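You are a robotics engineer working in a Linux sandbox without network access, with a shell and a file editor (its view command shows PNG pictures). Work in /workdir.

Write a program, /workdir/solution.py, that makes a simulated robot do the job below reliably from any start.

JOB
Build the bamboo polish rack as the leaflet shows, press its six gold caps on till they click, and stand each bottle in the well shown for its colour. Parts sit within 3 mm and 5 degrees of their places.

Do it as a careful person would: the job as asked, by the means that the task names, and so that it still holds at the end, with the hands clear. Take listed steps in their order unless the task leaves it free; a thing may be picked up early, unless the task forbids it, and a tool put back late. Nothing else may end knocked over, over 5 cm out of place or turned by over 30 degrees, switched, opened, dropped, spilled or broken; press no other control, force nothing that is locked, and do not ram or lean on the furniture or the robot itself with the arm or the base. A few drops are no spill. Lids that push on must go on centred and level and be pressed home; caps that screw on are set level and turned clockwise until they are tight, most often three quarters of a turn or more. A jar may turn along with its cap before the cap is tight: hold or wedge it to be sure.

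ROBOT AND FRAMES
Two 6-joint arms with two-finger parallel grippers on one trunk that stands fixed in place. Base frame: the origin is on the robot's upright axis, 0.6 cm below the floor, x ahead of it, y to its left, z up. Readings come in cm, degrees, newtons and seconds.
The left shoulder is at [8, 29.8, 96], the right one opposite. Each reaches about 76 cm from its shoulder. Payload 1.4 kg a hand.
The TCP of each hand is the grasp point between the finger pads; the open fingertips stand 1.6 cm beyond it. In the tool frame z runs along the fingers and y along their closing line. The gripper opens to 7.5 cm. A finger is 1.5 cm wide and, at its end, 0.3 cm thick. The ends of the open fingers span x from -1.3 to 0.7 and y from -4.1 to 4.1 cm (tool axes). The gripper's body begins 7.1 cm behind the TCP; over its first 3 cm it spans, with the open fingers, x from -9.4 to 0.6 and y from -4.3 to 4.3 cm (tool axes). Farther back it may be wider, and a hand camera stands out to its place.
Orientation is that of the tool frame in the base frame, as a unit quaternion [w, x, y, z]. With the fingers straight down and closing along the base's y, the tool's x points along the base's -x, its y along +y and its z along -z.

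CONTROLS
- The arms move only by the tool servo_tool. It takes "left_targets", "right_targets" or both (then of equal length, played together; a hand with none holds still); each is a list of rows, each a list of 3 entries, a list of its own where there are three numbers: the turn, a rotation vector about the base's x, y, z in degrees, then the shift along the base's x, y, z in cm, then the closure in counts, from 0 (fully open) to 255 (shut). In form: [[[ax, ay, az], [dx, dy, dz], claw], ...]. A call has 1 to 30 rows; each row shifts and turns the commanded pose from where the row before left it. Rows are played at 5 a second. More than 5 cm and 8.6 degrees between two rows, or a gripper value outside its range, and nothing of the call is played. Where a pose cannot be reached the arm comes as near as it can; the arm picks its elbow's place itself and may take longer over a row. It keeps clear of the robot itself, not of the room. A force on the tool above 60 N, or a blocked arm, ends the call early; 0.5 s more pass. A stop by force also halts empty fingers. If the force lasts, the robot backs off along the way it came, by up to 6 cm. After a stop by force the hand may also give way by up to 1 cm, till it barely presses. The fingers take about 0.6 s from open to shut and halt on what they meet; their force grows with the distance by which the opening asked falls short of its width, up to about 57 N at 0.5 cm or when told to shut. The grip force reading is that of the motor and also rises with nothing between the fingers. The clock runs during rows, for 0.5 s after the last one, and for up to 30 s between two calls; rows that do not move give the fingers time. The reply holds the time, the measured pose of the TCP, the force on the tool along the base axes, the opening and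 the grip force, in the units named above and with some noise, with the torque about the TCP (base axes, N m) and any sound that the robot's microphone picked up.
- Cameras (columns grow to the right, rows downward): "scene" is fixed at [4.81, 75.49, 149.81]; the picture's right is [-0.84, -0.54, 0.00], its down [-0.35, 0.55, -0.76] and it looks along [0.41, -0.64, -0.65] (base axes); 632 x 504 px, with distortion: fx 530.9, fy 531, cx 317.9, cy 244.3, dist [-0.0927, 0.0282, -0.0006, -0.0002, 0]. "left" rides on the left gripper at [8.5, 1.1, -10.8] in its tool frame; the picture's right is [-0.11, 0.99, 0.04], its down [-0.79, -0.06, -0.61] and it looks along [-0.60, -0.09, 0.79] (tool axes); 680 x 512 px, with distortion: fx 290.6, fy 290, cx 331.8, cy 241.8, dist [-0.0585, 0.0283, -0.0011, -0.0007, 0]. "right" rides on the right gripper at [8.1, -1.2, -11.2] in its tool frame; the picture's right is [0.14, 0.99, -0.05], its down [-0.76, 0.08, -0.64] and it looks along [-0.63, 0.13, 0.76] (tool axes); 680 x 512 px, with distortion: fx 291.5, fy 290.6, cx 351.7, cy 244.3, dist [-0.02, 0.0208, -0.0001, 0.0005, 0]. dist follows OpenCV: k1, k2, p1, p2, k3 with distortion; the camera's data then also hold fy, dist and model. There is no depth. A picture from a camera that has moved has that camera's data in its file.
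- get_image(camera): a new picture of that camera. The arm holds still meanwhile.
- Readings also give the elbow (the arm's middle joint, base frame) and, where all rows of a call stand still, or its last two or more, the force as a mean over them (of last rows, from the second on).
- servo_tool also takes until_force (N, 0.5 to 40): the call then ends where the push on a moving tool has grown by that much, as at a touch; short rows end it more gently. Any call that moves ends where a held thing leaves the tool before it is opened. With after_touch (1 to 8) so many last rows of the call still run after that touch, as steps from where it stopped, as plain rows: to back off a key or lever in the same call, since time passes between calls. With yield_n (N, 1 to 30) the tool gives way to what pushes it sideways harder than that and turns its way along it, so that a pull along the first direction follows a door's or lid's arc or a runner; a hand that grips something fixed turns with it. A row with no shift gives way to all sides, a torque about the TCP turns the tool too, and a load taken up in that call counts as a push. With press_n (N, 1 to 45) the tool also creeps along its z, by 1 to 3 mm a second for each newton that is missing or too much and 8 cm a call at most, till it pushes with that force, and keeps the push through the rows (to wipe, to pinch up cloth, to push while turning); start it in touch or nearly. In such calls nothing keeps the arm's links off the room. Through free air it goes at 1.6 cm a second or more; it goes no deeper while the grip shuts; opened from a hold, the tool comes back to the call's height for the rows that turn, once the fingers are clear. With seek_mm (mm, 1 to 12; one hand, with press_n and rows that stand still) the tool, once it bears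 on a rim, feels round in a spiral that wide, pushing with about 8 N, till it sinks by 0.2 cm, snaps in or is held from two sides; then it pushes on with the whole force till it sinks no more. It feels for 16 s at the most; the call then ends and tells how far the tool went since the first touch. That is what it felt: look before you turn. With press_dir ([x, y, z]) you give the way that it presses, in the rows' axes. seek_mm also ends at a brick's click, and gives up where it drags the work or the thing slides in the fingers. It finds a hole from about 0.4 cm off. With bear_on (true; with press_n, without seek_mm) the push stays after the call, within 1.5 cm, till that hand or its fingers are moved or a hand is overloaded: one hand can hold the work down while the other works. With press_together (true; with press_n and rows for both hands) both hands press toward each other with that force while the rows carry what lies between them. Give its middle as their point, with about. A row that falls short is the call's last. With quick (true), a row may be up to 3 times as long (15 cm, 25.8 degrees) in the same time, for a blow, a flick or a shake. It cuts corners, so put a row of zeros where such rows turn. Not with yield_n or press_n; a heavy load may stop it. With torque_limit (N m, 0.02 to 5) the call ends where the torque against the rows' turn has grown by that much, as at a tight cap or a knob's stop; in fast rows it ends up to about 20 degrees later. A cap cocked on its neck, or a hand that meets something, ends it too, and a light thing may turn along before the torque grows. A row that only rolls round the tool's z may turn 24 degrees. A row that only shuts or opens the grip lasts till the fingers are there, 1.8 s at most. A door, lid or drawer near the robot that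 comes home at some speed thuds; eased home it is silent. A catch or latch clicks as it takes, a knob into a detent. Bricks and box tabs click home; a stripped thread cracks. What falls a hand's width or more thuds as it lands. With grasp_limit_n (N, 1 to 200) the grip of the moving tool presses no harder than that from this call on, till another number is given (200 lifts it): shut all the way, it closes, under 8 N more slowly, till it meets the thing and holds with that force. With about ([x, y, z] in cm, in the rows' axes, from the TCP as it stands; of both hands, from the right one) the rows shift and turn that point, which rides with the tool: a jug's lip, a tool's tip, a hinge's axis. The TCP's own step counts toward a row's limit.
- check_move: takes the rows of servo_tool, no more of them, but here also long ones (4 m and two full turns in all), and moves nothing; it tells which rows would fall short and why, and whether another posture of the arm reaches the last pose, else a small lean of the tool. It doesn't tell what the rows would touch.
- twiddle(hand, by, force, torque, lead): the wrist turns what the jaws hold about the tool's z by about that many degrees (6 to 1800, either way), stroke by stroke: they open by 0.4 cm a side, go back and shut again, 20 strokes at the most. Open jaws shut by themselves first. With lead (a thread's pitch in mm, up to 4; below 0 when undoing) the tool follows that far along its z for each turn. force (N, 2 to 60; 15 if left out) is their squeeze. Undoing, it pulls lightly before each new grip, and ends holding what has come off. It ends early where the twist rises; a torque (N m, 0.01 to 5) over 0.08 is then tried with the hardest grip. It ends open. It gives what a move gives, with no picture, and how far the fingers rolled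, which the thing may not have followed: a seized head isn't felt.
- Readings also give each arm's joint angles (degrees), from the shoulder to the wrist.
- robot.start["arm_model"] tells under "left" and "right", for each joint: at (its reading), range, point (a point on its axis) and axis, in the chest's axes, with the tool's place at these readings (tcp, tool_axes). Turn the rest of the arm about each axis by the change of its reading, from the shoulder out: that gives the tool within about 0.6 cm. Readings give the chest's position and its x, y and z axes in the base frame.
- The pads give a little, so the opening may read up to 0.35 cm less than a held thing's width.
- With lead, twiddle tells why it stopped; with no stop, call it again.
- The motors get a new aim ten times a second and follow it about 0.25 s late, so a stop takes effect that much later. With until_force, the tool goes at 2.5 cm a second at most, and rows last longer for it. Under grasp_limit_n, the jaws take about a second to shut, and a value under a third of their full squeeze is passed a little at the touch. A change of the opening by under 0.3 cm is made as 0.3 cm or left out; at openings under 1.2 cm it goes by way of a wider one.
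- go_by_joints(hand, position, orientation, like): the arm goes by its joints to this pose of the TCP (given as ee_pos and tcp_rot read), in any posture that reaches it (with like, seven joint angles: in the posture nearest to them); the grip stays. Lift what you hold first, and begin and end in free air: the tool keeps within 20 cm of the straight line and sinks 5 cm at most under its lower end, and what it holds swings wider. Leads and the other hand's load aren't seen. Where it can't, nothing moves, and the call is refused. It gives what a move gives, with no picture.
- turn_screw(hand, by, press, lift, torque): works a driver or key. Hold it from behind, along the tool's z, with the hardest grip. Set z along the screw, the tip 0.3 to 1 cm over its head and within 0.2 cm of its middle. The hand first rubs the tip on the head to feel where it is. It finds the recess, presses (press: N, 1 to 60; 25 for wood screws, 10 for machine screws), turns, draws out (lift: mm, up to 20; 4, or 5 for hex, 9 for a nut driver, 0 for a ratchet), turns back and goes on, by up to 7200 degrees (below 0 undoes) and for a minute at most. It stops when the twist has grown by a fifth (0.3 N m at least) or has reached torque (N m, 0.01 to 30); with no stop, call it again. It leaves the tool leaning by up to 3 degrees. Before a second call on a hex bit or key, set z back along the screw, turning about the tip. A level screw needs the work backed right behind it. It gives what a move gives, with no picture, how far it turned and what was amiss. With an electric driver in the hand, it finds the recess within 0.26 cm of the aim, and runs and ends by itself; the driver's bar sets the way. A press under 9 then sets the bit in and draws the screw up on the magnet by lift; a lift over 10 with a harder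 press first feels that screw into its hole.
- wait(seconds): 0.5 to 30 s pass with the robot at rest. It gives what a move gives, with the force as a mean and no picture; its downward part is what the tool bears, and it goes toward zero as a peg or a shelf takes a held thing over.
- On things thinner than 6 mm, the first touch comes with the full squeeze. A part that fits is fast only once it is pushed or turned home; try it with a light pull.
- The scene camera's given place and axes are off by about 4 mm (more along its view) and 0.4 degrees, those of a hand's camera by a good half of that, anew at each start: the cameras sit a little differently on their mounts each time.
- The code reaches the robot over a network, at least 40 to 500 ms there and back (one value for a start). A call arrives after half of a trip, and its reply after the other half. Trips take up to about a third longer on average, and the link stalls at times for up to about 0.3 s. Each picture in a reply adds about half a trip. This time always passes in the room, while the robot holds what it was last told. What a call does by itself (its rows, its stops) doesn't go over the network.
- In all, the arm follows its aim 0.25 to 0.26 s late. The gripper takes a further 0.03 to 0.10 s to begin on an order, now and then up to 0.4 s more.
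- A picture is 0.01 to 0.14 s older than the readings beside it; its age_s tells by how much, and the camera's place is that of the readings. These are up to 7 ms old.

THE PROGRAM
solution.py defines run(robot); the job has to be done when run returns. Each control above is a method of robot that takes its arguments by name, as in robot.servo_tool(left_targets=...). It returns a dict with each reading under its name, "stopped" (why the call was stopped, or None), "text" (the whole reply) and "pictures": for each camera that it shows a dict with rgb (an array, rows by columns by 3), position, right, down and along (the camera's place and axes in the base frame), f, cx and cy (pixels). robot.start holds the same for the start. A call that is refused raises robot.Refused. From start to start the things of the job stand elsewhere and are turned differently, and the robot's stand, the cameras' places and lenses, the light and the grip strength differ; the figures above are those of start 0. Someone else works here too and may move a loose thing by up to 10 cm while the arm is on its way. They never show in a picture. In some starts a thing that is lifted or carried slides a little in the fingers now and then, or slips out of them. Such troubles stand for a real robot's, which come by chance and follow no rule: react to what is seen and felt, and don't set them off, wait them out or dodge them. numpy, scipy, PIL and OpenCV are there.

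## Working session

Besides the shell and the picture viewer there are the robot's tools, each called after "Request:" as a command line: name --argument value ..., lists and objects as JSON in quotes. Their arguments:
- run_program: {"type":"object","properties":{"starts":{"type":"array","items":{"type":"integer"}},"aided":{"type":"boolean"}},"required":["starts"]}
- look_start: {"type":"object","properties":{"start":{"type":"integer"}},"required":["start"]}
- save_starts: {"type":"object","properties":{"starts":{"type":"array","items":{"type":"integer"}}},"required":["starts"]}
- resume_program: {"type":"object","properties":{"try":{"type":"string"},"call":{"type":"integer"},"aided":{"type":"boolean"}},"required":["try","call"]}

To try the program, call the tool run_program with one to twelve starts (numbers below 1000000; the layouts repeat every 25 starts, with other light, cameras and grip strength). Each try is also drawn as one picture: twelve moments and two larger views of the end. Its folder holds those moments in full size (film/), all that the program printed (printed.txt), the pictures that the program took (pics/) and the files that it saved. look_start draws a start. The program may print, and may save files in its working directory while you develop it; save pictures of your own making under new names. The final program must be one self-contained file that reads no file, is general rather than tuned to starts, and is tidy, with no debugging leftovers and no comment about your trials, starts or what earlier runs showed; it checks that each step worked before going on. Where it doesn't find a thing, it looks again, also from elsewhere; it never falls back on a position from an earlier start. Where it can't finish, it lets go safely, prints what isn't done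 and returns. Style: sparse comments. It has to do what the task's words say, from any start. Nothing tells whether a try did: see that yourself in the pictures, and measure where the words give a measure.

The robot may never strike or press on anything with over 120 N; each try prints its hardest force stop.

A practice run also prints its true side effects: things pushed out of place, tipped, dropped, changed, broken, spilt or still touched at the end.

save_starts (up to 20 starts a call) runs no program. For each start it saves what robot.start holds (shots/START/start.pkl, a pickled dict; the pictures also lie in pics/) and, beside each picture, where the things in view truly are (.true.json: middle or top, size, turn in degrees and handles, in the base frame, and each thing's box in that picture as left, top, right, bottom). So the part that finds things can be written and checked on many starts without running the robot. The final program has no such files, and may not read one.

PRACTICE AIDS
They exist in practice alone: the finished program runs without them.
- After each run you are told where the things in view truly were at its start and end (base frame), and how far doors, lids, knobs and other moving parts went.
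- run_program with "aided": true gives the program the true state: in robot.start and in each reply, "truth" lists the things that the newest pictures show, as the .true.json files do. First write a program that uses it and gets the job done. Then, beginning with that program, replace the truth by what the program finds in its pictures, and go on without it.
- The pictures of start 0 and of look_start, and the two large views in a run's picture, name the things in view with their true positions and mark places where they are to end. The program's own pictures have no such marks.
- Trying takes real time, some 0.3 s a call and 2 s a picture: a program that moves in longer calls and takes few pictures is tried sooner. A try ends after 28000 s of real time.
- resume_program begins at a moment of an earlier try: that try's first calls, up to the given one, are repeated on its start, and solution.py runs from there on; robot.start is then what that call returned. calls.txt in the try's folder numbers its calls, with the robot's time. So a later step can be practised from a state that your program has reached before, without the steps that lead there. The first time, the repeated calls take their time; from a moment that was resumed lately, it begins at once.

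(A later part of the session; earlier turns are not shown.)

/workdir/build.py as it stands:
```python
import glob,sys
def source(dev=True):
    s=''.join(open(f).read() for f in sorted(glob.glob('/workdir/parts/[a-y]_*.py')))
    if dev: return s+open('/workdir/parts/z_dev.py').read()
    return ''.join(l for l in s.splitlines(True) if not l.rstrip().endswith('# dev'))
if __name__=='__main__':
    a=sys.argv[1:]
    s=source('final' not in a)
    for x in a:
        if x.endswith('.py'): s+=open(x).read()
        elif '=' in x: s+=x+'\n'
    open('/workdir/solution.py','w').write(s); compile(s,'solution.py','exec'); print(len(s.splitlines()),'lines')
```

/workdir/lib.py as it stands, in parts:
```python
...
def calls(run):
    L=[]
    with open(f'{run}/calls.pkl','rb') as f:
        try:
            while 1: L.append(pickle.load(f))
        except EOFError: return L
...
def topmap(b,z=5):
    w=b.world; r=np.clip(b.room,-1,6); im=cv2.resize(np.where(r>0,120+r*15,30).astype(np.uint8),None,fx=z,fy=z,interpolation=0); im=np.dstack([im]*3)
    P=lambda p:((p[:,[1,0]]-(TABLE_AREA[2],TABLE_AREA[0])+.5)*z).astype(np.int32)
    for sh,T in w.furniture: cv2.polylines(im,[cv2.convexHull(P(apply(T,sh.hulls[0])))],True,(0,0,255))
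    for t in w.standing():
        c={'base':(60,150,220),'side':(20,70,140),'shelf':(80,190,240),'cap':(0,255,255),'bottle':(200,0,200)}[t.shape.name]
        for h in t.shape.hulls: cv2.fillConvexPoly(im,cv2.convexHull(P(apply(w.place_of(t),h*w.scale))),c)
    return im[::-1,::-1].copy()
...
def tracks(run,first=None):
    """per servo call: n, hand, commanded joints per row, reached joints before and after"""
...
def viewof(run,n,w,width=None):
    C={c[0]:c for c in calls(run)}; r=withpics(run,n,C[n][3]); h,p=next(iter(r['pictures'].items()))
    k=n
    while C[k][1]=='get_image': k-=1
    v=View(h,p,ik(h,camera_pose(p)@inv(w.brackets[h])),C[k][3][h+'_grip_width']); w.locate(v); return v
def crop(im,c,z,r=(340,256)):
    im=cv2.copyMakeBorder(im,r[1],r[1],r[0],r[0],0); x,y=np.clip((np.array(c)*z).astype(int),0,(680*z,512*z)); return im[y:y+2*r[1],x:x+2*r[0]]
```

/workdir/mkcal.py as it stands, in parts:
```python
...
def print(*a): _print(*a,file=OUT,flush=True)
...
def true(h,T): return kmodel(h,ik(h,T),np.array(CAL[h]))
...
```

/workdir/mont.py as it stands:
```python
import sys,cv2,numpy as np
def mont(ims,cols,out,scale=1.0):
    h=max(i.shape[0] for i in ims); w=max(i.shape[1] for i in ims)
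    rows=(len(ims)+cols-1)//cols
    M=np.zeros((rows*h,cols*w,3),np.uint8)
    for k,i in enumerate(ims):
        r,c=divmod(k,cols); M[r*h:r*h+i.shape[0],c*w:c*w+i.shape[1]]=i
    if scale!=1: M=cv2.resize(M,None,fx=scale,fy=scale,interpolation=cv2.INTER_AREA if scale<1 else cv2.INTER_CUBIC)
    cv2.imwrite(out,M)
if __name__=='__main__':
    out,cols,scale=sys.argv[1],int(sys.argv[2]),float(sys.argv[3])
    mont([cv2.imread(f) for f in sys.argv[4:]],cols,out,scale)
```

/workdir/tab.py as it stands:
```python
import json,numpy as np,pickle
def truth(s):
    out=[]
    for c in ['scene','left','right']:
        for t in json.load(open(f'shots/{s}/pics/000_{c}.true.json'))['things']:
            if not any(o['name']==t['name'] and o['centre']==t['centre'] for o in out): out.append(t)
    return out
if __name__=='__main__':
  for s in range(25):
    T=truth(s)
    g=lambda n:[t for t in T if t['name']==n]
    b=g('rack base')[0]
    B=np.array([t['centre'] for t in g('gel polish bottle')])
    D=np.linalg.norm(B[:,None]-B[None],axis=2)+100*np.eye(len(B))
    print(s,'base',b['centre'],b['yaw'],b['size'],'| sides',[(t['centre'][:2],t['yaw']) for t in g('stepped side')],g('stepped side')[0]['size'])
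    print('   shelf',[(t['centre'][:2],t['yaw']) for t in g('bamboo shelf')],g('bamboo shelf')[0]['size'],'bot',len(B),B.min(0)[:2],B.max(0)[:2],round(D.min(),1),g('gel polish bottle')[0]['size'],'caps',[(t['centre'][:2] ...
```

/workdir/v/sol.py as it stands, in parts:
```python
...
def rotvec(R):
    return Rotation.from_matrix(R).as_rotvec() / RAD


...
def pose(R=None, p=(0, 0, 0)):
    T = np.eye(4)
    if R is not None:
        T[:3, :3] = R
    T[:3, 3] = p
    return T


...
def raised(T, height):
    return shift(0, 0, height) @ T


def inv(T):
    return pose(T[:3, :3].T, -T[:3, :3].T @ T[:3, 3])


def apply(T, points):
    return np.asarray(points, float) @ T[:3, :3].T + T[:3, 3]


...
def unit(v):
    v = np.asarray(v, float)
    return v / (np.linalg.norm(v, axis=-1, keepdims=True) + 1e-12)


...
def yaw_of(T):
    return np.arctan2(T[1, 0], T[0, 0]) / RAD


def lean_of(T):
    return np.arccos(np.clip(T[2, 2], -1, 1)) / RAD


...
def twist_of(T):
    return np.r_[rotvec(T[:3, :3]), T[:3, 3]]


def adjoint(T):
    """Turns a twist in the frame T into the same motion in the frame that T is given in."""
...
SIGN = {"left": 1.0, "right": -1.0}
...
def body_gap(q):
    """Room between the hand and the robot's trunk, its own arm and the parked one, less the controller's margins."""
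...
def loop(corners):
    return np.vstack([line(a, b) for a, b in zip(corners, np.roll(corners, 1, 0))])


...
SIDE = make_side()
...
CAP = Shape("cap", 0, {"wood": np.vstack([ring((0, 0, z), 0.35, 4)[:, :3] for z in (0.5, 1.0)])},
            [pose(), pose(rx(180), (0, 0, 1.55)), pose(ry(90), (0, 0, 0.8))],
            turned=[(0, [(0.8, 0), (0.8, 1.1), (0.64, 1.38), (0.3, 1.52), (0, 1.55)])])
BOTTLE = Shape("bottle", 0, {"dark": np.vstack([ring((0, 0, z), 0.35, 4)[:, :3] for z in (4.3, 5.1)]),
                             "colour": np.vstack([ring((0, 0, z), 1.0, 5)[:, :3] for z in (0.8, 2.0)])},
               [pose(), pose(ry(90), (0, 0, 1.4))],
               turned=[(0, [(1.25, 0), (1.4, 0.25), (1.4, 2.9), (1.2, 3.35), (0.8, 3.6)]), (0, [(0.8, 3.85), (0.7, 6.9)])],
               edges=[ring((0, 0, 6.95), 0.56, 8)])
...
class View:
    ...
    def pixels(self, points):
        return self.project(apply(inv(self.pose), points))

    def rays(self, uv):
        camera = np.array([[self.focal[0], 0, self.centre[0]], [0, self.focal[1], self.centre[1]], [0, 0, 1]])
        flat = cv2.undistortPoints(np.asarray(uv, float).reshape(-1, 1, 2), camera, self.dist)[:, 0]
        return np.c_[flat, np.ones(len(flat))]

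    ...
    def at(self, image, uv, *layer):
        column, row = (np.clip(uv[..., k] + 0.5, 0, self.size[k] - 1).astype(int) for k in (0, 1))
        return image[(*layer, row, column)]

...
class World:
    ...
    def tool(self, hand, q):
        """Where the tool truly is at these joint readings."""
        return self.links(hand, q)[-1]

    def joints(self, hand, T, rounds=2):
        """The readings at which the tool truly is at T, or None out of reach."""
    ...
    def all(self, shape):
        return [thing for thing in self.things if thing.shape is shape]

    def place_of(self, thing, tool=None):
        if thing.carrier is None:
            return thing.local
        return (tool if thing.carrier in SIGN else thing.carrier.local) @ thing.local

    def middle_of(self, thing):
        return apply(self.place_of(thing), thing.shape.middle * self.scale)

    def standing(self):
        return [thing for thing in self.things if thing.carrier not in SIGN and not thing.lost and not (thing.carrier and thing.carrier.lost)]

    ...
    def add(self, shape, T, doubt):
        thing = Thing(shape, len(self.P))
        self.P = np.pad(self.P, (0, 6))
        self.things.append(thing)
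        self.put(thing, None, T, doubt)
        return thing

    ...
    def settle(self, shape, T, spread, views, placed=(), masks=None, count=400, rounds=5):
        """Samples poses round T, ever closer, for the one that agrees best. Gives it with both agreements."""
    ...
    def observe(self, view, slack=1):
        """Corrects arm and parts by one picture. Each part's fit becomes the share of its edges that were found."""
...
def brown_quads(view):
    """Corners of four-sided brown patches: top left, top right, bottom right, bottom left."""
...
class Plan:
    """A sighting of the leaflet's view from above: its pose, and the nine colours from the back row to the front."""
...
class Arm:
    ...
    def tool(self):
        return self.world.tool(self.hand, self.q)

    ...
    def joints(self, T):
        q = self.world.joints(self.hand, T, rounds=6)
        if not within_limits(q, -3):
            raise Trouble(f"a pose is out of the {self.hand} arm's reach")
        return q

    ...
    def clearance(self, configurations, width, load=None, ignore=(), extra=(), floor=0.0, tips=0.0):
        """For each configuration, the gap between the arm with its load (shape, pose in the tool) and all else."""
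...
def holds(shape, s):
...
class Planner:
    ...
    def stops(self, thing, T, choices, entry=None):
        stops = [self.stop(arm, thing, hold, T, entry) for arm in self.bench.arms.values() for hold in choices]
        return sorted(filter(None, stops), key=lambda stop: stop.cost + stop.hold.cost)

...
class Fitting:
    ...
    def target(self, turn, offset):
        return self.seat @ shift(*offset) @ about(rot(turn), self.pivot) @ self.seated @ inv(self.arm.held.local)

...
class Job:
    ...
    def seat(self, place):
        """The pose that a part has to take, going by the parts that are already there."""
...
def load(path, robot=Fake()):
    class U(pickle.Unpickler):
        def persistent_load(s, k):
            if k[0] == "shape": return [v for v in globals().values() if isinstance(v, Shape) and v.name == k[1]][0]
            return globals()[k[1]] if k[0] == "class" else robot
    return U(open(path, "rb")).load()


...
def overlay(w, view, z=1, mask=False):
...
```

View /workdir/v/m.png

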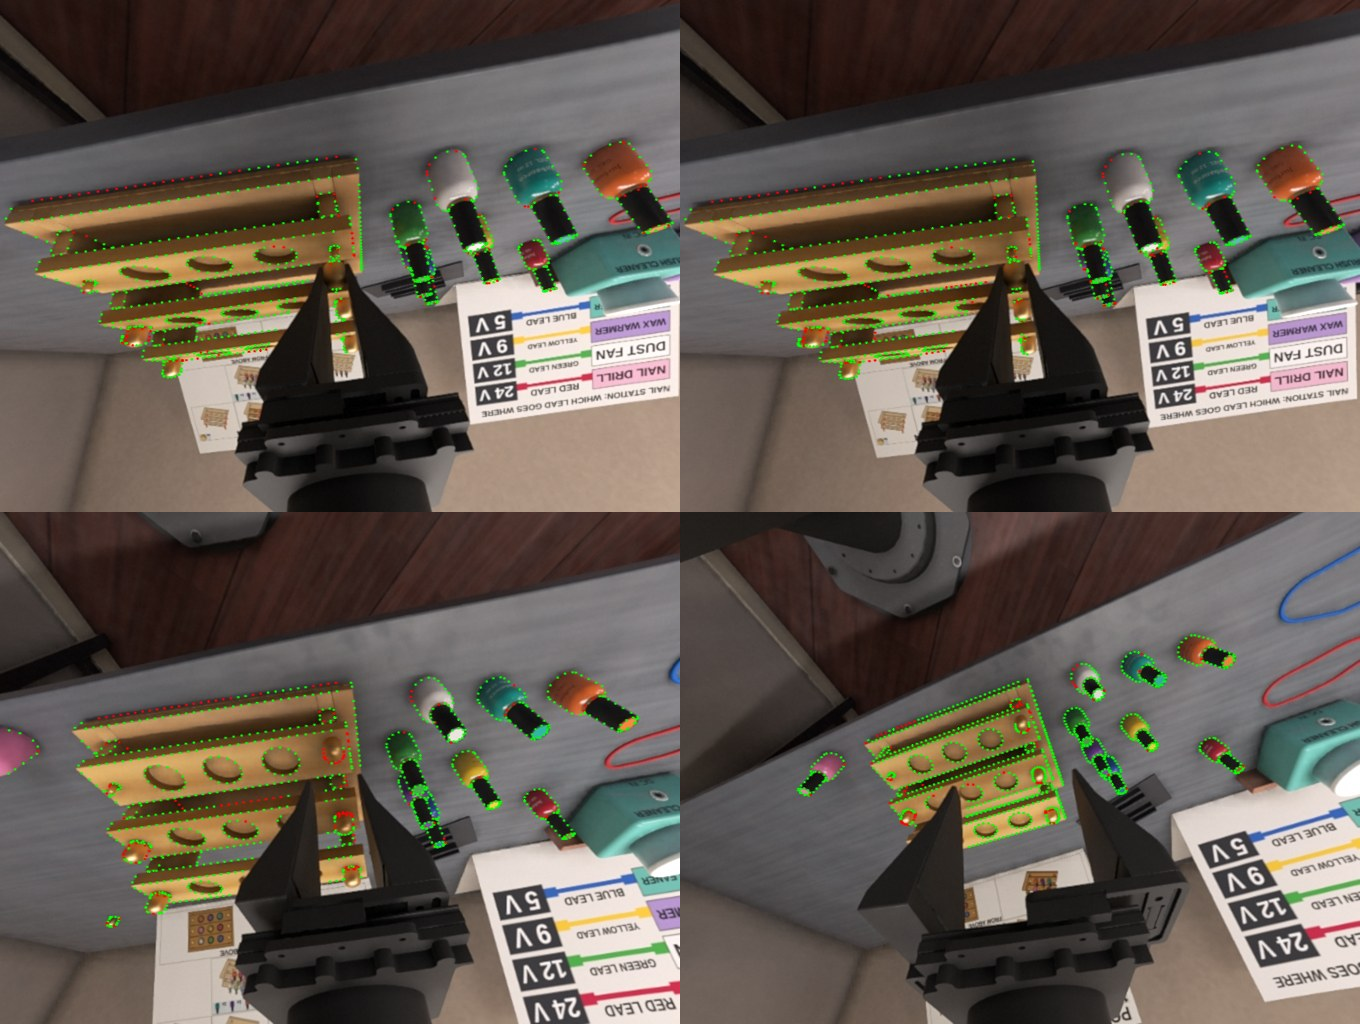

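View /workdir/v/m2.png

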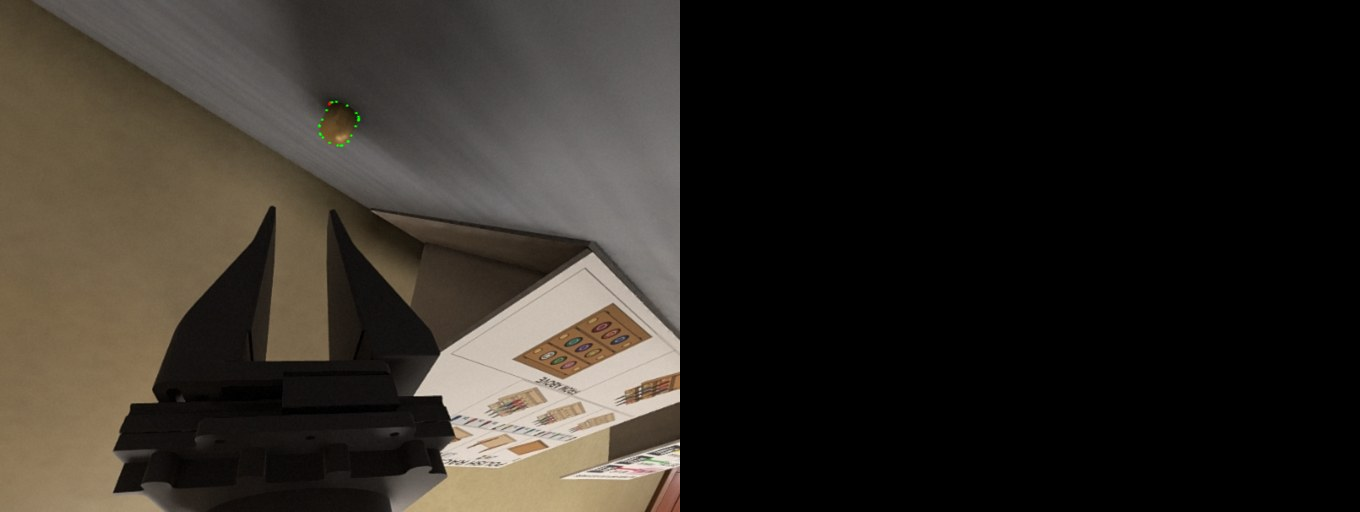

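```bash
cd /workdir; cat > t41.py <<'E'
from lib import *
run='runs/044_start5'
C={c[0]:c for c in calls(run)}
for n,h,Q,a,b in tracks(run):
    if 337<=n<=353: print(n,h,len(Q),Q[-1],b-Q[-1],[(t['centre'],t['yaw']) for t in C[n][3]['truth'] if 'base' in t['name']],C[n][3][h+'_force'],round(body_gap(Q[-1]),1))
job=load('runs/044_start18/state/098_end.pkl')[0]; w=job.world; th=w.things[5]; P=job.planner
H=list(holds(SIDE,w.scale))
print(len(P.stops(th,th.local,H)))
for t in w.all(BOTTLE): t.lost=True
for s in P.stops(th,th.local,H): print(s.arm.hand,180-lean_of(s.hold.tool),s.hold.point,s.cost,s.hold.cost)
E
python3 t41.py
```

```text
337 left 17 [-11.91  -5.68 146.46   4.95  -8.13 -13.25] [ 0.05  0.51 -0.38 -0.25 -0.28 -0.1 ] [([41.6, 17.2, 74.9], -86.0)] [-0.1, 0.5, -0.4] 4.8
339 left 5 [-11.95  -0.39 149.53  -3.08  -7.88 -13.35] [ 0.19  0.42 -0.31 -0.27 -0.19 -0.03] [([41.6, 17.2, 74.9], -86.0)] [0.0, -0.3, 0.4] 3.4
341 left 4 [-11.78   0.22 149.8   -3.83  -7.73 -13.32] [ 0.14  0.66 -0.34 -0.48 -0.24  0.03] [([41.6, 17.2, 74.9], -86.0)] [-0.8, 0.5, 0.7] 3.4
342 left 23 [ -7.94  17.36 126.03  24.35  -1.4  -11.42] [ 0.12 -0.14 -0.77  1.78 -0.16  0.29] [([41.6, 17.2, 74.9], -86.0)] [-2.2, -0.5, 5.0] 8.2
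343 left 5 [ -7.96  13.42 123.28  31.48  -1.32 -10.83] [ 0.12  0.89 -0.28 -0.17 -0.21  0.03] [([41.6, 17.2, 74.9], -86.0)] [1.4, -0.9, -0.7] 9.9
344 left 17 [-38.64  54.35  59.6   52.72   0.46  -7.88] [ 0.29 -0.03 -0.37  0.01  0.05 -0.04] [([41.6, 17.2, 74.9], -86.0)] [-0.6, -0.5, 0.3] 17.6
346 left 16 [-11.59  -5.8  146.39   5.8   -7.85 -13.25] [ 0.34  0.4   0.05 -0.73  0.01  0.32] [([41.6, 17.2, 74.9], -86.0)] [0.3, -0.9, 1.8] 4.7
348 left 5 [-11.93  -0.74 149.15  -1.58  -7.87 -13.49] [ 0.42  0.64 -0.46 -0.28 -0.03  0.14] [([41.6, 17.2, 74.9], -86.0)] [0.8, 0.7, -0.2] 3.4
350 left 4 [-12.23  -0.18 149.83  -3.16  -7.84 -13.45] [ 0.36  0.69 -0.69  0.24  0.1   0.19] [([41.6, 17.2, 74.9], -86.0)] [-0.6, 0.6, 1.0] 3.2
351 left 23 [ -8.06  17.19 126.18  24.34  -1.38 -11.52] [ 0.3   0.93 -0.3   0.81  0.13  0.19] [([41.6, 17.2, 74.9], -86.0)] [0.3, 0.0, -0.6] 8.2
352 left 2 [ -8.06  17.19 126.18  24.34  -1.38 -11.52] [ 0.29  0.92 -0.33  0.4   0.06  0.19] [([41.6, 17.2, 74.9], -86.0)] [-0.6, 0.4, -0.7] 8.2
353 left 6 [ -7.91  12.22 122.6   33.17  -1.17 -11.19] [ 0.16  0.78  0.08 -0.49 -0.21 -0.1 ] [([41.6, 17.2, 74.9], -86.0)] [-0.8, 0.2, 0.0] 10.4
0
```

```bash
cd /workdir && cat > t41.py <<'E'
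from lib import *
run='runs/044_start5'
C={c[0]:c for c in calls(run)}
seen=set()
for n in range(320,546):
    for t in C[n][3].get('truth') or []:
        k=(tuple(t['centre']),t['tilt'])
        if ('cap' in t['name'] or 'shelf' in t['name']) and k not in seen: seen.add(k); print(n,t['name'],k)
job=load(run+'/state/361_step.pkl')[0]; w=job.world; th=w.things[16]; ims=[]
print(w.middle_of(th),job.seat((CAP,0,-1))[:3,3],w.x[0],w.middle_of(job.bench.base))
for n in (340,349,354,356,358,360):
    v=viewof(run,n,w); c=v.pixels(w.middle_of(th))
    ims.append(crop(overlay(w,v,6) if n>350 else cv2.resize(v.rgb[...,::-1],None,fx=6,fy=6,interpolation=2),c,6,(225,225)))
mont(ims,3,'v/m.png')
E
python3 t41.py
```

```text
320 bamboo shelf ((36.9, 17.0, 78.0), 0)
320 bamboo shelf ((41.7, 17.3, 80.4), 0)
320 bamboo shelf ((46.3, 17.6, 82.8), 0)
320 locking cap ((46.9, 8.8, 84.3), 0)
320 locking cap ((45.7, 26.4, 84.3), 0)
[35.65 25.6   4.83] [36.31 25.52  4.31] 73.78234882356311 [41.59 17.04  0.72]
```

View /workdir/v/m.png

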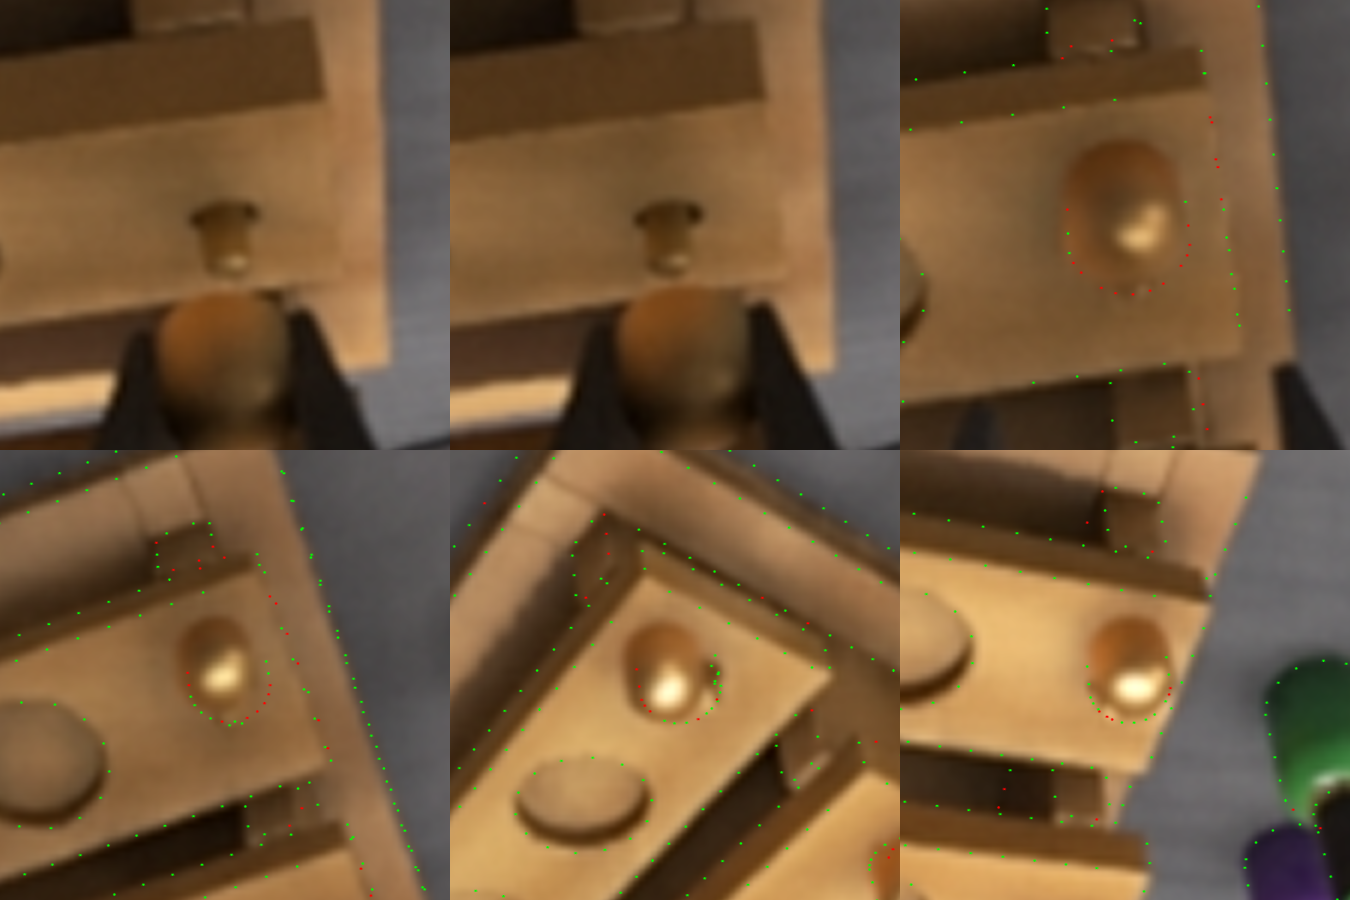

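```bash
cd /workdir && cat > t41.py <<'E'
from lib import *
for run in ('runs/044_start5','runs/044_start3','runs/043_start0','runs/044_start19'):
  for f in sorted(glob.glob(run+'/state/*_step.pkl')+glob.glob(run+'/state/*_fit.pkl')):
    S=load(f); job=S[0]; w=job.world
    if not 5<=len(job.built)<11: continue
    if 'fit' in f:
        a=S[2].arm; th=a.held; A=adjoint(pose(th.local[:3,:3])); sd=np.sqrt(np.diag(A@w.P[th.slots,th.slots]@A.T))
        print(f[5:],a.hand,w.things.index(th),'pt',apply(th.local,a.hold.point)-(0,0,1),'rot',rotvec((th.local@a.hold.tool)[:3,:3]),'sd',sd[3:],'z before',round(Z[w.things.index(th)][0],2),Z[w.things.index(th)][1].round(1))
    else: Z=[(t.local[2,3],lean_of(t.local)) for t in w.things]
E
python3 t41.py
```

```text
044_start5/state/228_fit.pkl left 17 pt [-0.02 -0.    0.  ] rot [-0.01 -0.02 -0.04] sd [0.07 0.03 0.1 ] z before 0.0 0.1
044_start5/state/245_fit.pkl right 20 pt [-0.01  0.01  0.  ] rot [-0.12 -0.24 -0.16] sd [0.07 0.03 0.12] z before -0.01 0.0
044_start5/state/274_fit.pkl left 19 pt [-0.1   0.    0.08] rot [ 0.03 -0.52  0.14] sd [0.07 0.03 0.1 ] z before 0.0 0.0
044_start5/state/310_fit.pkl right 15 pt [-0.19 -0.   -0.22] rot [0.01 0.07 0.03] sd [0.08 0.03 0.12] z before -0.01 0.0
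044_start5/state/341_fit.pkl left 16 pt [-0.13 -0.   -0.1 ] rot [ 0.04 -0.59  0.18] sd [0.07 0.03 0.1 ] z before -0.01 0.0
044_start5/state/350_fit.pkl left 16 pt [-0.21 -0.01  0.03] rot [ 0.04 -0.81  0.18] sd [0.15 0.03 0.19] z before -0.01 0.0
044_start3/state/215_fit.pkl left 19 pt [-0.39  0.01 -0.27] rot [ 0.01 -0.55  0.04] sd [0.07 0.03 0.1 ] z before 0.01 0.0
044_start3/state/236_fit.pkl right 18 pt [-0.06  0.03  0.36] rot [-0.06 -2.45 -0.03] sd [0.1  0.03 0.2 ] z before 0.0 0.0
044_start3/state/257_fit.pkl right 16 pt [-0.19  0.01 -0.07] rot [ 0.07 -0.4   0.08] sd [0.07 0.02 0.11] z before 0.01 0.0
044_start3/state/273_fit.pkl right 17 pt [0.08 0.01 0.06] rot [-0.04  0.29 -0.02] sd [0.06 0.02 0.1 ] z before 0.01 0.0
044_start3/state/302_fit.pkl right 15 pt [-0.04  0.01 -0.04] rot [-0.03 -0.35 -0.09] sd [0.07 0.02 0.1 ] z before 0.0 0.0
043_start0/state/232_fit.pkl left 16 pt [-0.19  0.01 -0.13] rot [ 0.   -0.43  0.05] sd [0.06 0.03 0.09] z before 0.01 0.0
043_start0/state/252_fit.pkl right 20 pt [-0.13  0.    0.05] rot [ 0.1  -0.18  0.21] sd [0.07 0.03 0.11] z before 0.01 0.0
043_start0/state/281_fit.pkl left 19 pt [-0.06 -0.01  0.09] rot [0.01 0.11 0.02] sd [0.07 0.02 0.11] z before 0.04 0.4
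043_start0/state/300_fit.pkl right 18 pt [-0.13  0.   -0.17] rot [ 0.05 -0.11  0.07] sd [0.06 0.03 0.1 ] z before 0.01 0.0
043_start0/state/331_fit.pkl left 17 pt [-0.24 -0.   -0.04] rot [ 0.05 -0.57  0.21] sd [0.07 0.03 0.09] z before 0.0 0.0
043_start0/state/349_fit.pkl right 15 pt [-0.08  0.01 -0.1 ] rot [-0.03 -0.49 -0.04] sd [0.06 0.02 0.1 ] z before -0.0 0.0
044_start19/state/244_fit.pkl right 16 pt [-0.05 -0.01  0.01] rot [ 0.05 -0.07  0.18] sd [0.06 0.03 0.1 ] z before 0.01 0.0
044_start19/state/260_fit.pkl right 19 pt [-0.14 -0.   -0.03] rot [-0.05 -0.21 -0.14] sd [0.07 0.03 0.11] z before 0.01 0.0
044_start19/state/275_fit.pkl right 18 pt [-0.   -0.    0.04] rot [-0.01  0.04 -0.02] sd [0.06 0.02 0.09] z before 0.0 0.2
```

```bash
cd /workdir && cat > t41.py <<'E'
from lib import *
run='runs/044_start5'
for k,n in ((228,229),(274,275),(341,342),(350,351)):
    job,place,stop,F=load(run+f'/state/{k}_fit.pkl'); w=job.world; a=F.arm
    _,h,Q,q0,q1=[t for t in tracks(run) if t[0]==n][0]
    aim=a.joints(F.target((0,0,0),(0,0,0.1)))
    pos=lambda q:apply(inv(F.seat)@w.tool(h,q)@a.held.local,(0,0,0))
    print(n,'lag',a.lag,'trend',a.trend,'start',pos(q0),pos(a.aim)); print('  cmd-aim',Q[-1]-aim,'q-aim',q1-aim,pos(q1),pos(Q[-1]))
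    print('  dy/dq',np.array([pos(aim+e)[1]-pos(aim)[1] for e in np.eye(6)]))
job=load(run+'/state/361_step.pkl')[0]; w=job.world; th=w.things[16]
V=[viewof(run,n,w) for n in (356,358,360)]
for v in V: w.observe(v)
pl=[(t.shape,w.place_of(t)) for t in w.standing() if t is not th]
T,p,e=w.settle(CAP,w.place_of(th),np.diag([1,1,0.01,.5,.5,.2])**2,V,pl,count=2000,rounds=7); print(twist_of(inv(job.seat((CAP,0,-1)))@T),p,e)
E
python3 t41.py; grep -h -A12 "CARRY cap" runs/04[34]*/out.txt | grep " at " | grep -v "asked (0, 0, 0) (0, 0, 0) " | cut -c1-75
```

```text
229 lag [ 0.03 -0.5   0.04  0.46  0.34 -0.03] trend [-1.    1.    1.   -1.   -0.73  0.2 ] start [ 0.02 -0.23  1.3 ] [-0.   -0.25  1.3 ]
  cmd-aim [0.15 0.   0.19 0.46 0.45 0.12] q-aim [ 0.12  0.01 -0.46  0.46 -0.    0.09] [-0.08  0.09  0.29] [-0.02 -0.32  0.01]
  dy/dq [ 0.11 -0.21 -0.61 -0.45 -0.05  0.02]
275 lag [-0.23 -0.37 -0.05  0.41 -0.07 -0.15] trend [ 0.5   1.    0.82 -1.   -0.99 -1.  ] start [-0.   -0.27  1.27] [-0.   -0.25  1.3 ]
  cmd-aim [-0.11  0.1   0.05  0.38  0.03 -0.  ] q-aim [-0.08  0.38 -0.65  0.52 -0.2   0.09] [-0.    0.11  0.13] [ 0.03 -0.25  0.02]
  dy/dq [ 0.11 -0.25 -0.67 -0.45 -0.06  0.  ]
342 lag [-0.26 -0.82  0.16  0.52  0.13  0.13] trend [ 1.    1.    1.   -1.    0.96 -1.  ] start [ 0.01 -0.18  1.24] [-0.   -0.25  1.3 ]
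  cmd-aim [-0.14 -0.38  0.23  0.48  0.23  0.28] q-aim [-0.02 -0.52 -0.54  2.26  0.07  0.58] [-0.11 -0.48  0.52] [ 0.06 -0.29  0.2 ]
  dy/dq [ 0.11 -0.29 -0.72 -0.44 -0.07  0.  ]
351 lag [-0.27 -0.89  0.42  0.06  0.04 -0.03] trend [-1.    1.    1.   -1.   -1.   -0.91] start [ 0.07 -0.32  1.28] [-0.   -0.25  1.3 ]
  cmd-aim [-0.15 -0.45  0.49  0.02  0.14  0.11] q-aim [0.14 0.48 0.19 0.82 0.28 0.3 ] [-0.14 -0.64 -0.2 ] [ 0.06 -0.25  0.15]
  dy/dq [ 0.11 -0.29 -0.72 -0.45 -0.07  0.  ]
[-1.99  0.59 -0.11 -0.09 -1.07 -0.26] 0.9677419354838709 0.6739130434782608
[233]   at [ 0.01 -0.31 -0.18] [0.02 0.05 0.22] F [-2.7, -0.2, 2.7] asked (
[253]   at [-0.33 -0.04 -0.36] [0.08 0.04 0.13] F [-3.6, -2.5, -0.5] asked 
[282]   at [ 0.29 -0.13 -0.  ] [0.02 0.14 0.2 ] F [-1.1, 0.5, 1.6] asked (0
[301]   at [-0.08  0.12 -0.27] [0.01 0.22 0.16] F [-0.7, -1.2, -0.3] asked 
[332]   at [0.22 0.02 0.25] [0.01 0.11 0.12] F [-0.7, -0.4, 1.9] asked (0, 
[350]   at [-0.2  -0.   -0.13] [-0.03  0.14  0.17] F [-1.5, -2.0, 1.3] aske
[245]   at [-0.03 -0.38 -0.15] [-0.02  0.1   0.17] F [-2.2, -1.6, 1.2] aske
[261]   at [ 0.19  0.33 -0.23] [0.03 0.1  0.05] F [-1.9, -0.1, 0.6] asked (
[276]   at [ 0.44 -0.04 -0.36] [0.06 0.27 0.34] F [2.2, 3.3, 1.1] asked (0,
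[274]   at [ 0.26  0.12 -0.06] [0.04 0.14 0.14] F [-0.8, -0.3, 1.2] asked (
[303]   at [ 0.09 -0.45  0.16] [0.04 0.18 0.09] F [-3.3, -3.1, 0.8] asked (
[229]   at [0.   0.02 0.03] [-0.08  0.09  0.29] F [0.0, 0.6, 1.9] asked (0,
[246]   at [ 0.33  0.16 -0.6 ] [-0.11  0.18  0.08] F [3.3, 3.1, 2.3] asked 
[275]   at [-0.2   0.25 -0.13] [-0.    0.11  0.13] F [-1.4, -0.5, 0.5] aske
[342]   at [-1.17  0.29 -0.6 ] [-0.11 -0.48  0.52] F [-2.2, -0.5, 5.0] aske
```

```bash
cd /workdir; cat > t41.py <<'E'
from lib import *
job=load('runs/044_start18/state/098_end.pkl')[0]; w=job.world; th=w.things[5]; P=job.planner; arm=job.bench.arms['left']
print(th.local[:3,3],yaw_of(th.local),w.furniture[0][1])
for h in holds(SIDE,w.scale):
    U=th.local; top=apply(U,SIDE.skin*w.scale)[:,2].max(); height=max(3.5,top+2-apply(U,h.point)[2])
    way=[w.joints('left',raised(U@h.tool,z)) for z in (0,1.5,height)]
    if way[0] is None: continue
    if any(q is None for q in way): print('top unreachable',h.point,180-lean_of(h.tool)); continue
    f=w.furniture
    a=arm.clearance(way,h.opening,ignore=[th],extra=[(SIDE,U)],floor=-.6,tips=.5); w.furniture=[]
    b=arm.clearance(way,h.opening,ignore=[th],extra=[(SIDE,U)],floor=-.6,tips=.5)
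    c=arm.clearance(way,h.opening,ignore=w.things,extra=[(SIDE,U)],floor=-.6,tips=.5); w.furniture=f
    print(h.point,round(180-lean_of(h.tool)),way[0],a,b,c)
cv2.imwrite('v/m2.png',topmap(job.bench))
E
python3 t41.py; ls runs/044_start18/ov | tr '\n' ' '; python3 - <<'E'
import cv2,glob
from mont import mont
F=sorted(glob.glob('/workdir/runs/044_start18/ov/*.jpg')); f=[x for x in F if int(x[-7:-4])>74][:2]
mont([cv2.imread(x) for x in f]+[cv2.imread('/workdir/v/m2.png'),cv2.imread('/workdir/runs/044_start18/pics/000_scene.png')],2,'/workdir/v/m.png')
E
```

```text
[63.71 37.03  0.43] -154.2533127988613 [[ 0.1   0.45 -0.89 69.23]
 [-0.99  0.01 -0.11 -3.38]
 [-0.04  0.89  0.45  6.31]
 [ 0.    0.    0.    1.  ]]
top unreachable [0.   4.79 6.19] 30.0
[0.   4.79 6.21] 40 [ -1.42  56.33  63.36  23.54 -18.47 -22.16] [-0.56 -0.56  0.52] [0.73 0.82 3.  ] [0.73 0.82 3.  ]
[0.   4.79 6.21] 50 [ -2.82  50.75  80.06   2.84 -22.86 -20.08] [-0.6  -0.56  0.57] [0.73 0.79 3.  ] [0.73 0.79 3.  ]
[0.   4.79 6.19] 60 [ -4.18  48.96  91.96 -17.28 -26.94 -16.95] [-0.57 -0.52  0.64] [0.73 0.79 3.  ] [0.73 0.79 3.  ]
[0.   4.79 6.14] 70 [ -5.42  50.57 100.05 -37.57 -30.41 -12.69] [-0.58 -0.58  0.59] [0.67 0.78 3.  ] [0.67 0.78 3.  ]
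040.jpg 042.jpg 044.jpg 046.jpg 048.jpg 051.jpg 053.jpg 055.jpg 057.jpg 059.jpg 072.jpg 074.jpg 076.jpg 083.jpg 085.jpg 087.jpg 096.jpg 
```

View /workdir/v/m.png

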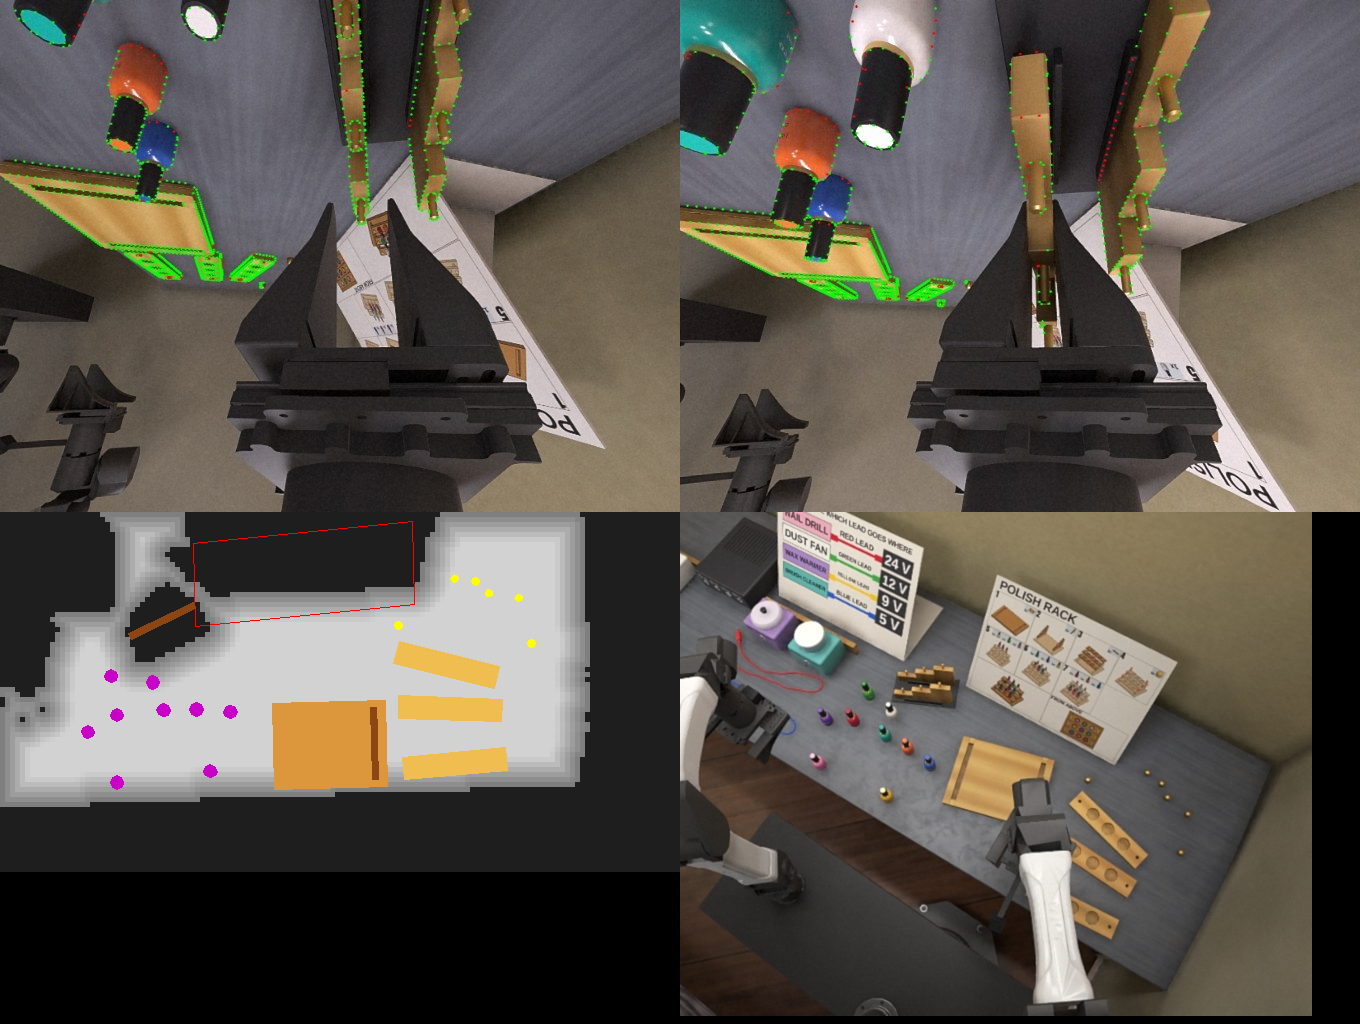

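```bash
cd /workdir && cat > t41.py <<'E'
from lib import *
names=set()
for f in glob.glob('shots/18/pics/*.true.json')+glob.glob('shots/18/*.true.json'):
    J=json.load(open(f)); J=J if isinstance(J,list) else list(J.values())[0]
    names|={t['name'] for t in J}
print(names)
ims=[]
for run in ('044_start18','044_start5','044_start19','044_start3','043_start0'):
    run='runs/'+run
    job=load(sorted(glob.glob(run+'/state/*_step.pkl'))[0])[0]; w=job.world
    N=[c[0] for c in calls(run) if c[1]=='get_image' and c[0]<60]
    V=[viewof(run,n,w) for n in N]
    S=[(v,c,Plan(v,c)) for v in V for c in brown_quads(v)]; S=[s for s in S if s[2].clarity>.1 and s[2].pose[0,2]<-.6]
    P=[]
    for k in range(4):
        A=np.zeros((3,3)); b=np.zeros(3)
        for v,c,p in S:
            d=unit(v.rays(c[k])[0])@v.pose[:3,:3].T; M=np.eye(3)-np.outer(d,d); A+=M; b+=M@v.pose[:3,3]
        P.append(np.linalg.solve(A,b))
    P=np.array(P); print(run,len(S),'tri',P.mean(0),np.linalg.norm(P-np.roll(P,1,0),axis=1)/2,'used',w.furniture[0][1][:3,3],w.furniture[0][1][:3,2], 'base',job.bench.base.local[:2,3])
    print('   ',np.array([p.pose[:3,3] for _,_,p in S]).std(0),np.array([p.pose[:3,2] for _,_,p in S]).mean(0),np.array([p.pose[:3,2] for _,_,p in S]).std(0), unit(np.cross(P[1]-P[0]+P[2]-P[3],P[0]+P[1]-P[2]-P[3])))
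    if len(ims)<6:
      T=w.furniture[0][1]; L=apply(T,loop([(-34,-7,0),(10,-7,0),(10,28,0),(-34,28,0)])[:,:3])
      for h in SIGN:
        v=max([v for v in V if v.hand==h],key=lambda v:v.at(v.clear,v.pixels(L)).sum()); im=v.rgb[...,::-1].copy()
        for u in v.pixels(L): cv2.circle(im,tuple(u.astype(int)),1,(0,0,255),-1)
        ims.append(im)
mont(ims,3,'v/m.png')
E
python3 t41.py
```

```text
Traceback (most recent call last):
  File "/workdir/t41.py", line 5, in <module>
    names|={t['name'] for t in J}
                               ^
TypeError: 'float' object is not iterable
```

View /workdir/v/m.png

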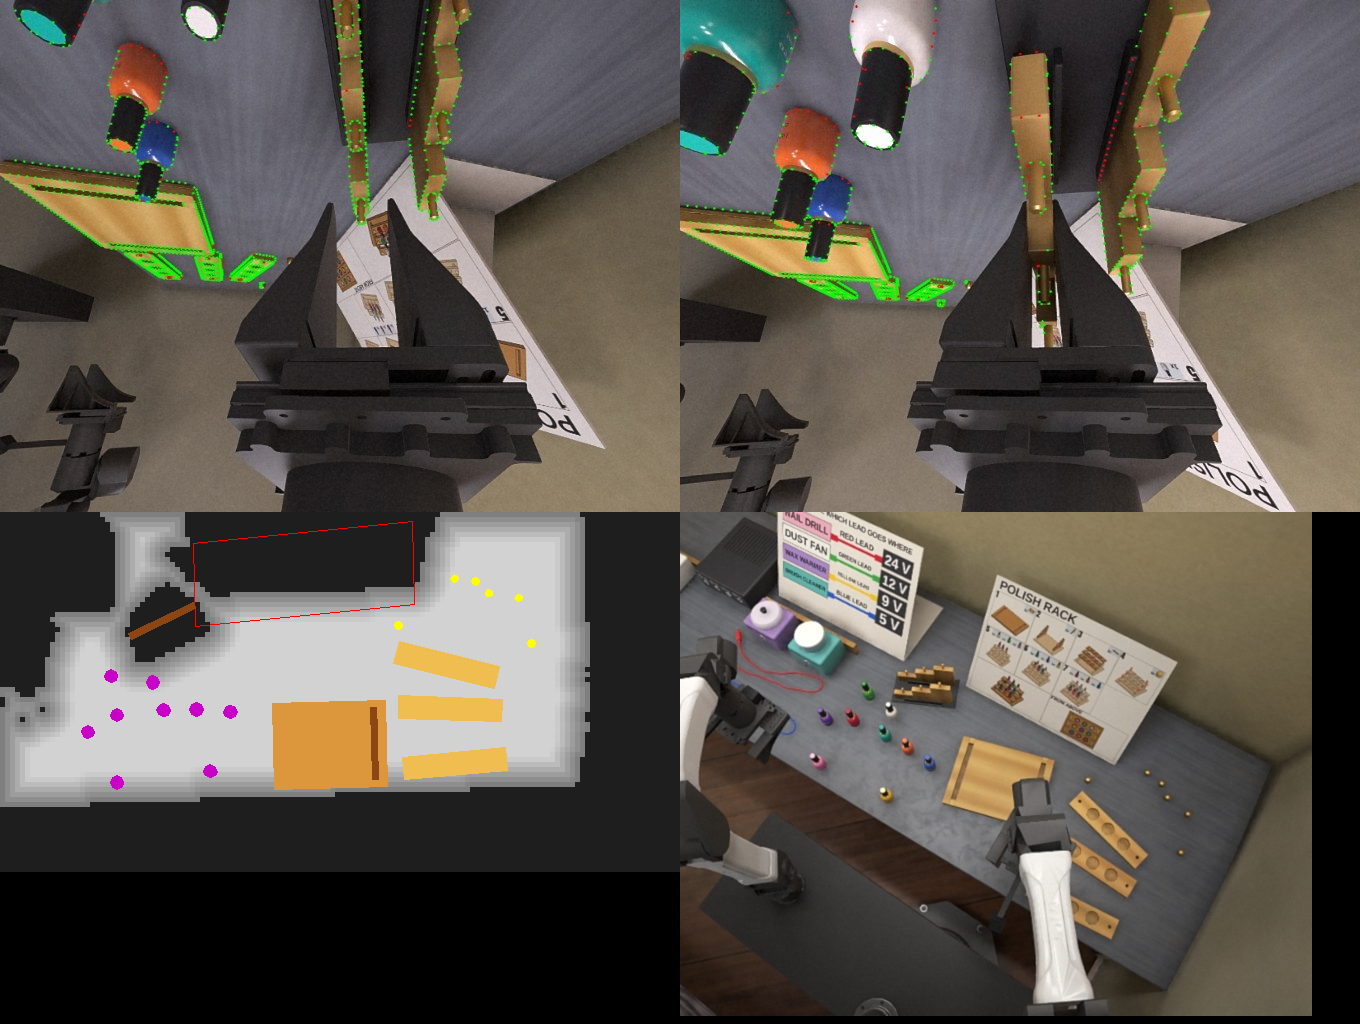

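```bash
cd /workdir && sed -i '2,6d' t41.py && python3 t41.py
```

```text
runs/044_start18 10 tri [71.44 -2.77  4.44] [3.28 4.37 3.28 4.36] used [69.23 -3.38  6.31] [-0.89 -0.11  0.45] base [50.92  7.34]
    [0.4  0.97 0.33] [-0.87 -0.04  0.49] [0.01 0.04 0.02] [-0.87 -0.03  0.5 ]
runs/044_start5 7 tri [74.49 -0.1   4.35] [3.18 4.19 3.12 4.18] used [73.99 -0.56  4.74] [-0.86 -0.09  0.5 ] base [53.54 11.02]
    [0.53 0.22 0.28] [-0.84 -0.1   0.53] [0.02 0.04 0.04] [-0.86 -0.09  0.51]
runs/044_start19 12 tri [ 67.26 -23.07   4.08] [2.98 4.03 2.98 4.01] used [ 67.38 -23.12   4.04] [-0.88  0.05  0.47] base [ 49.11 -13.91]
    [1.52 1.6  0.9 ] [-0.89  0.1   0.44] [0.03 0.04 0.07] [-0.87  0.07  0.5 ]
runs/044_start3 8 tri [71.16 -3.84  4.37] [3.25 4.29 3.26 4.28] used [70.31 -4.5   5.1 ] [-0.86 -0.16  0.49] base [49.02  2.76]
    [0.78 0.81 0.31] [-0.86 -0.15  0.48] [0.01 0.02 0.01] [-0.86 -0.12  0.49]
runs/043_start0 6 tri [72.72  1.27  4.2 ] [3.17 4.21 3.17 4.2 ] used [73.93  0.73  3.57] [-0.87  0.02  0.49] base [52.21 11.27]
    [1.   0.53 0.46] [-0.85 -0.1   0.51] [0.02 0.06 0.04] [-0.86 -0.11  0.5 ]
```

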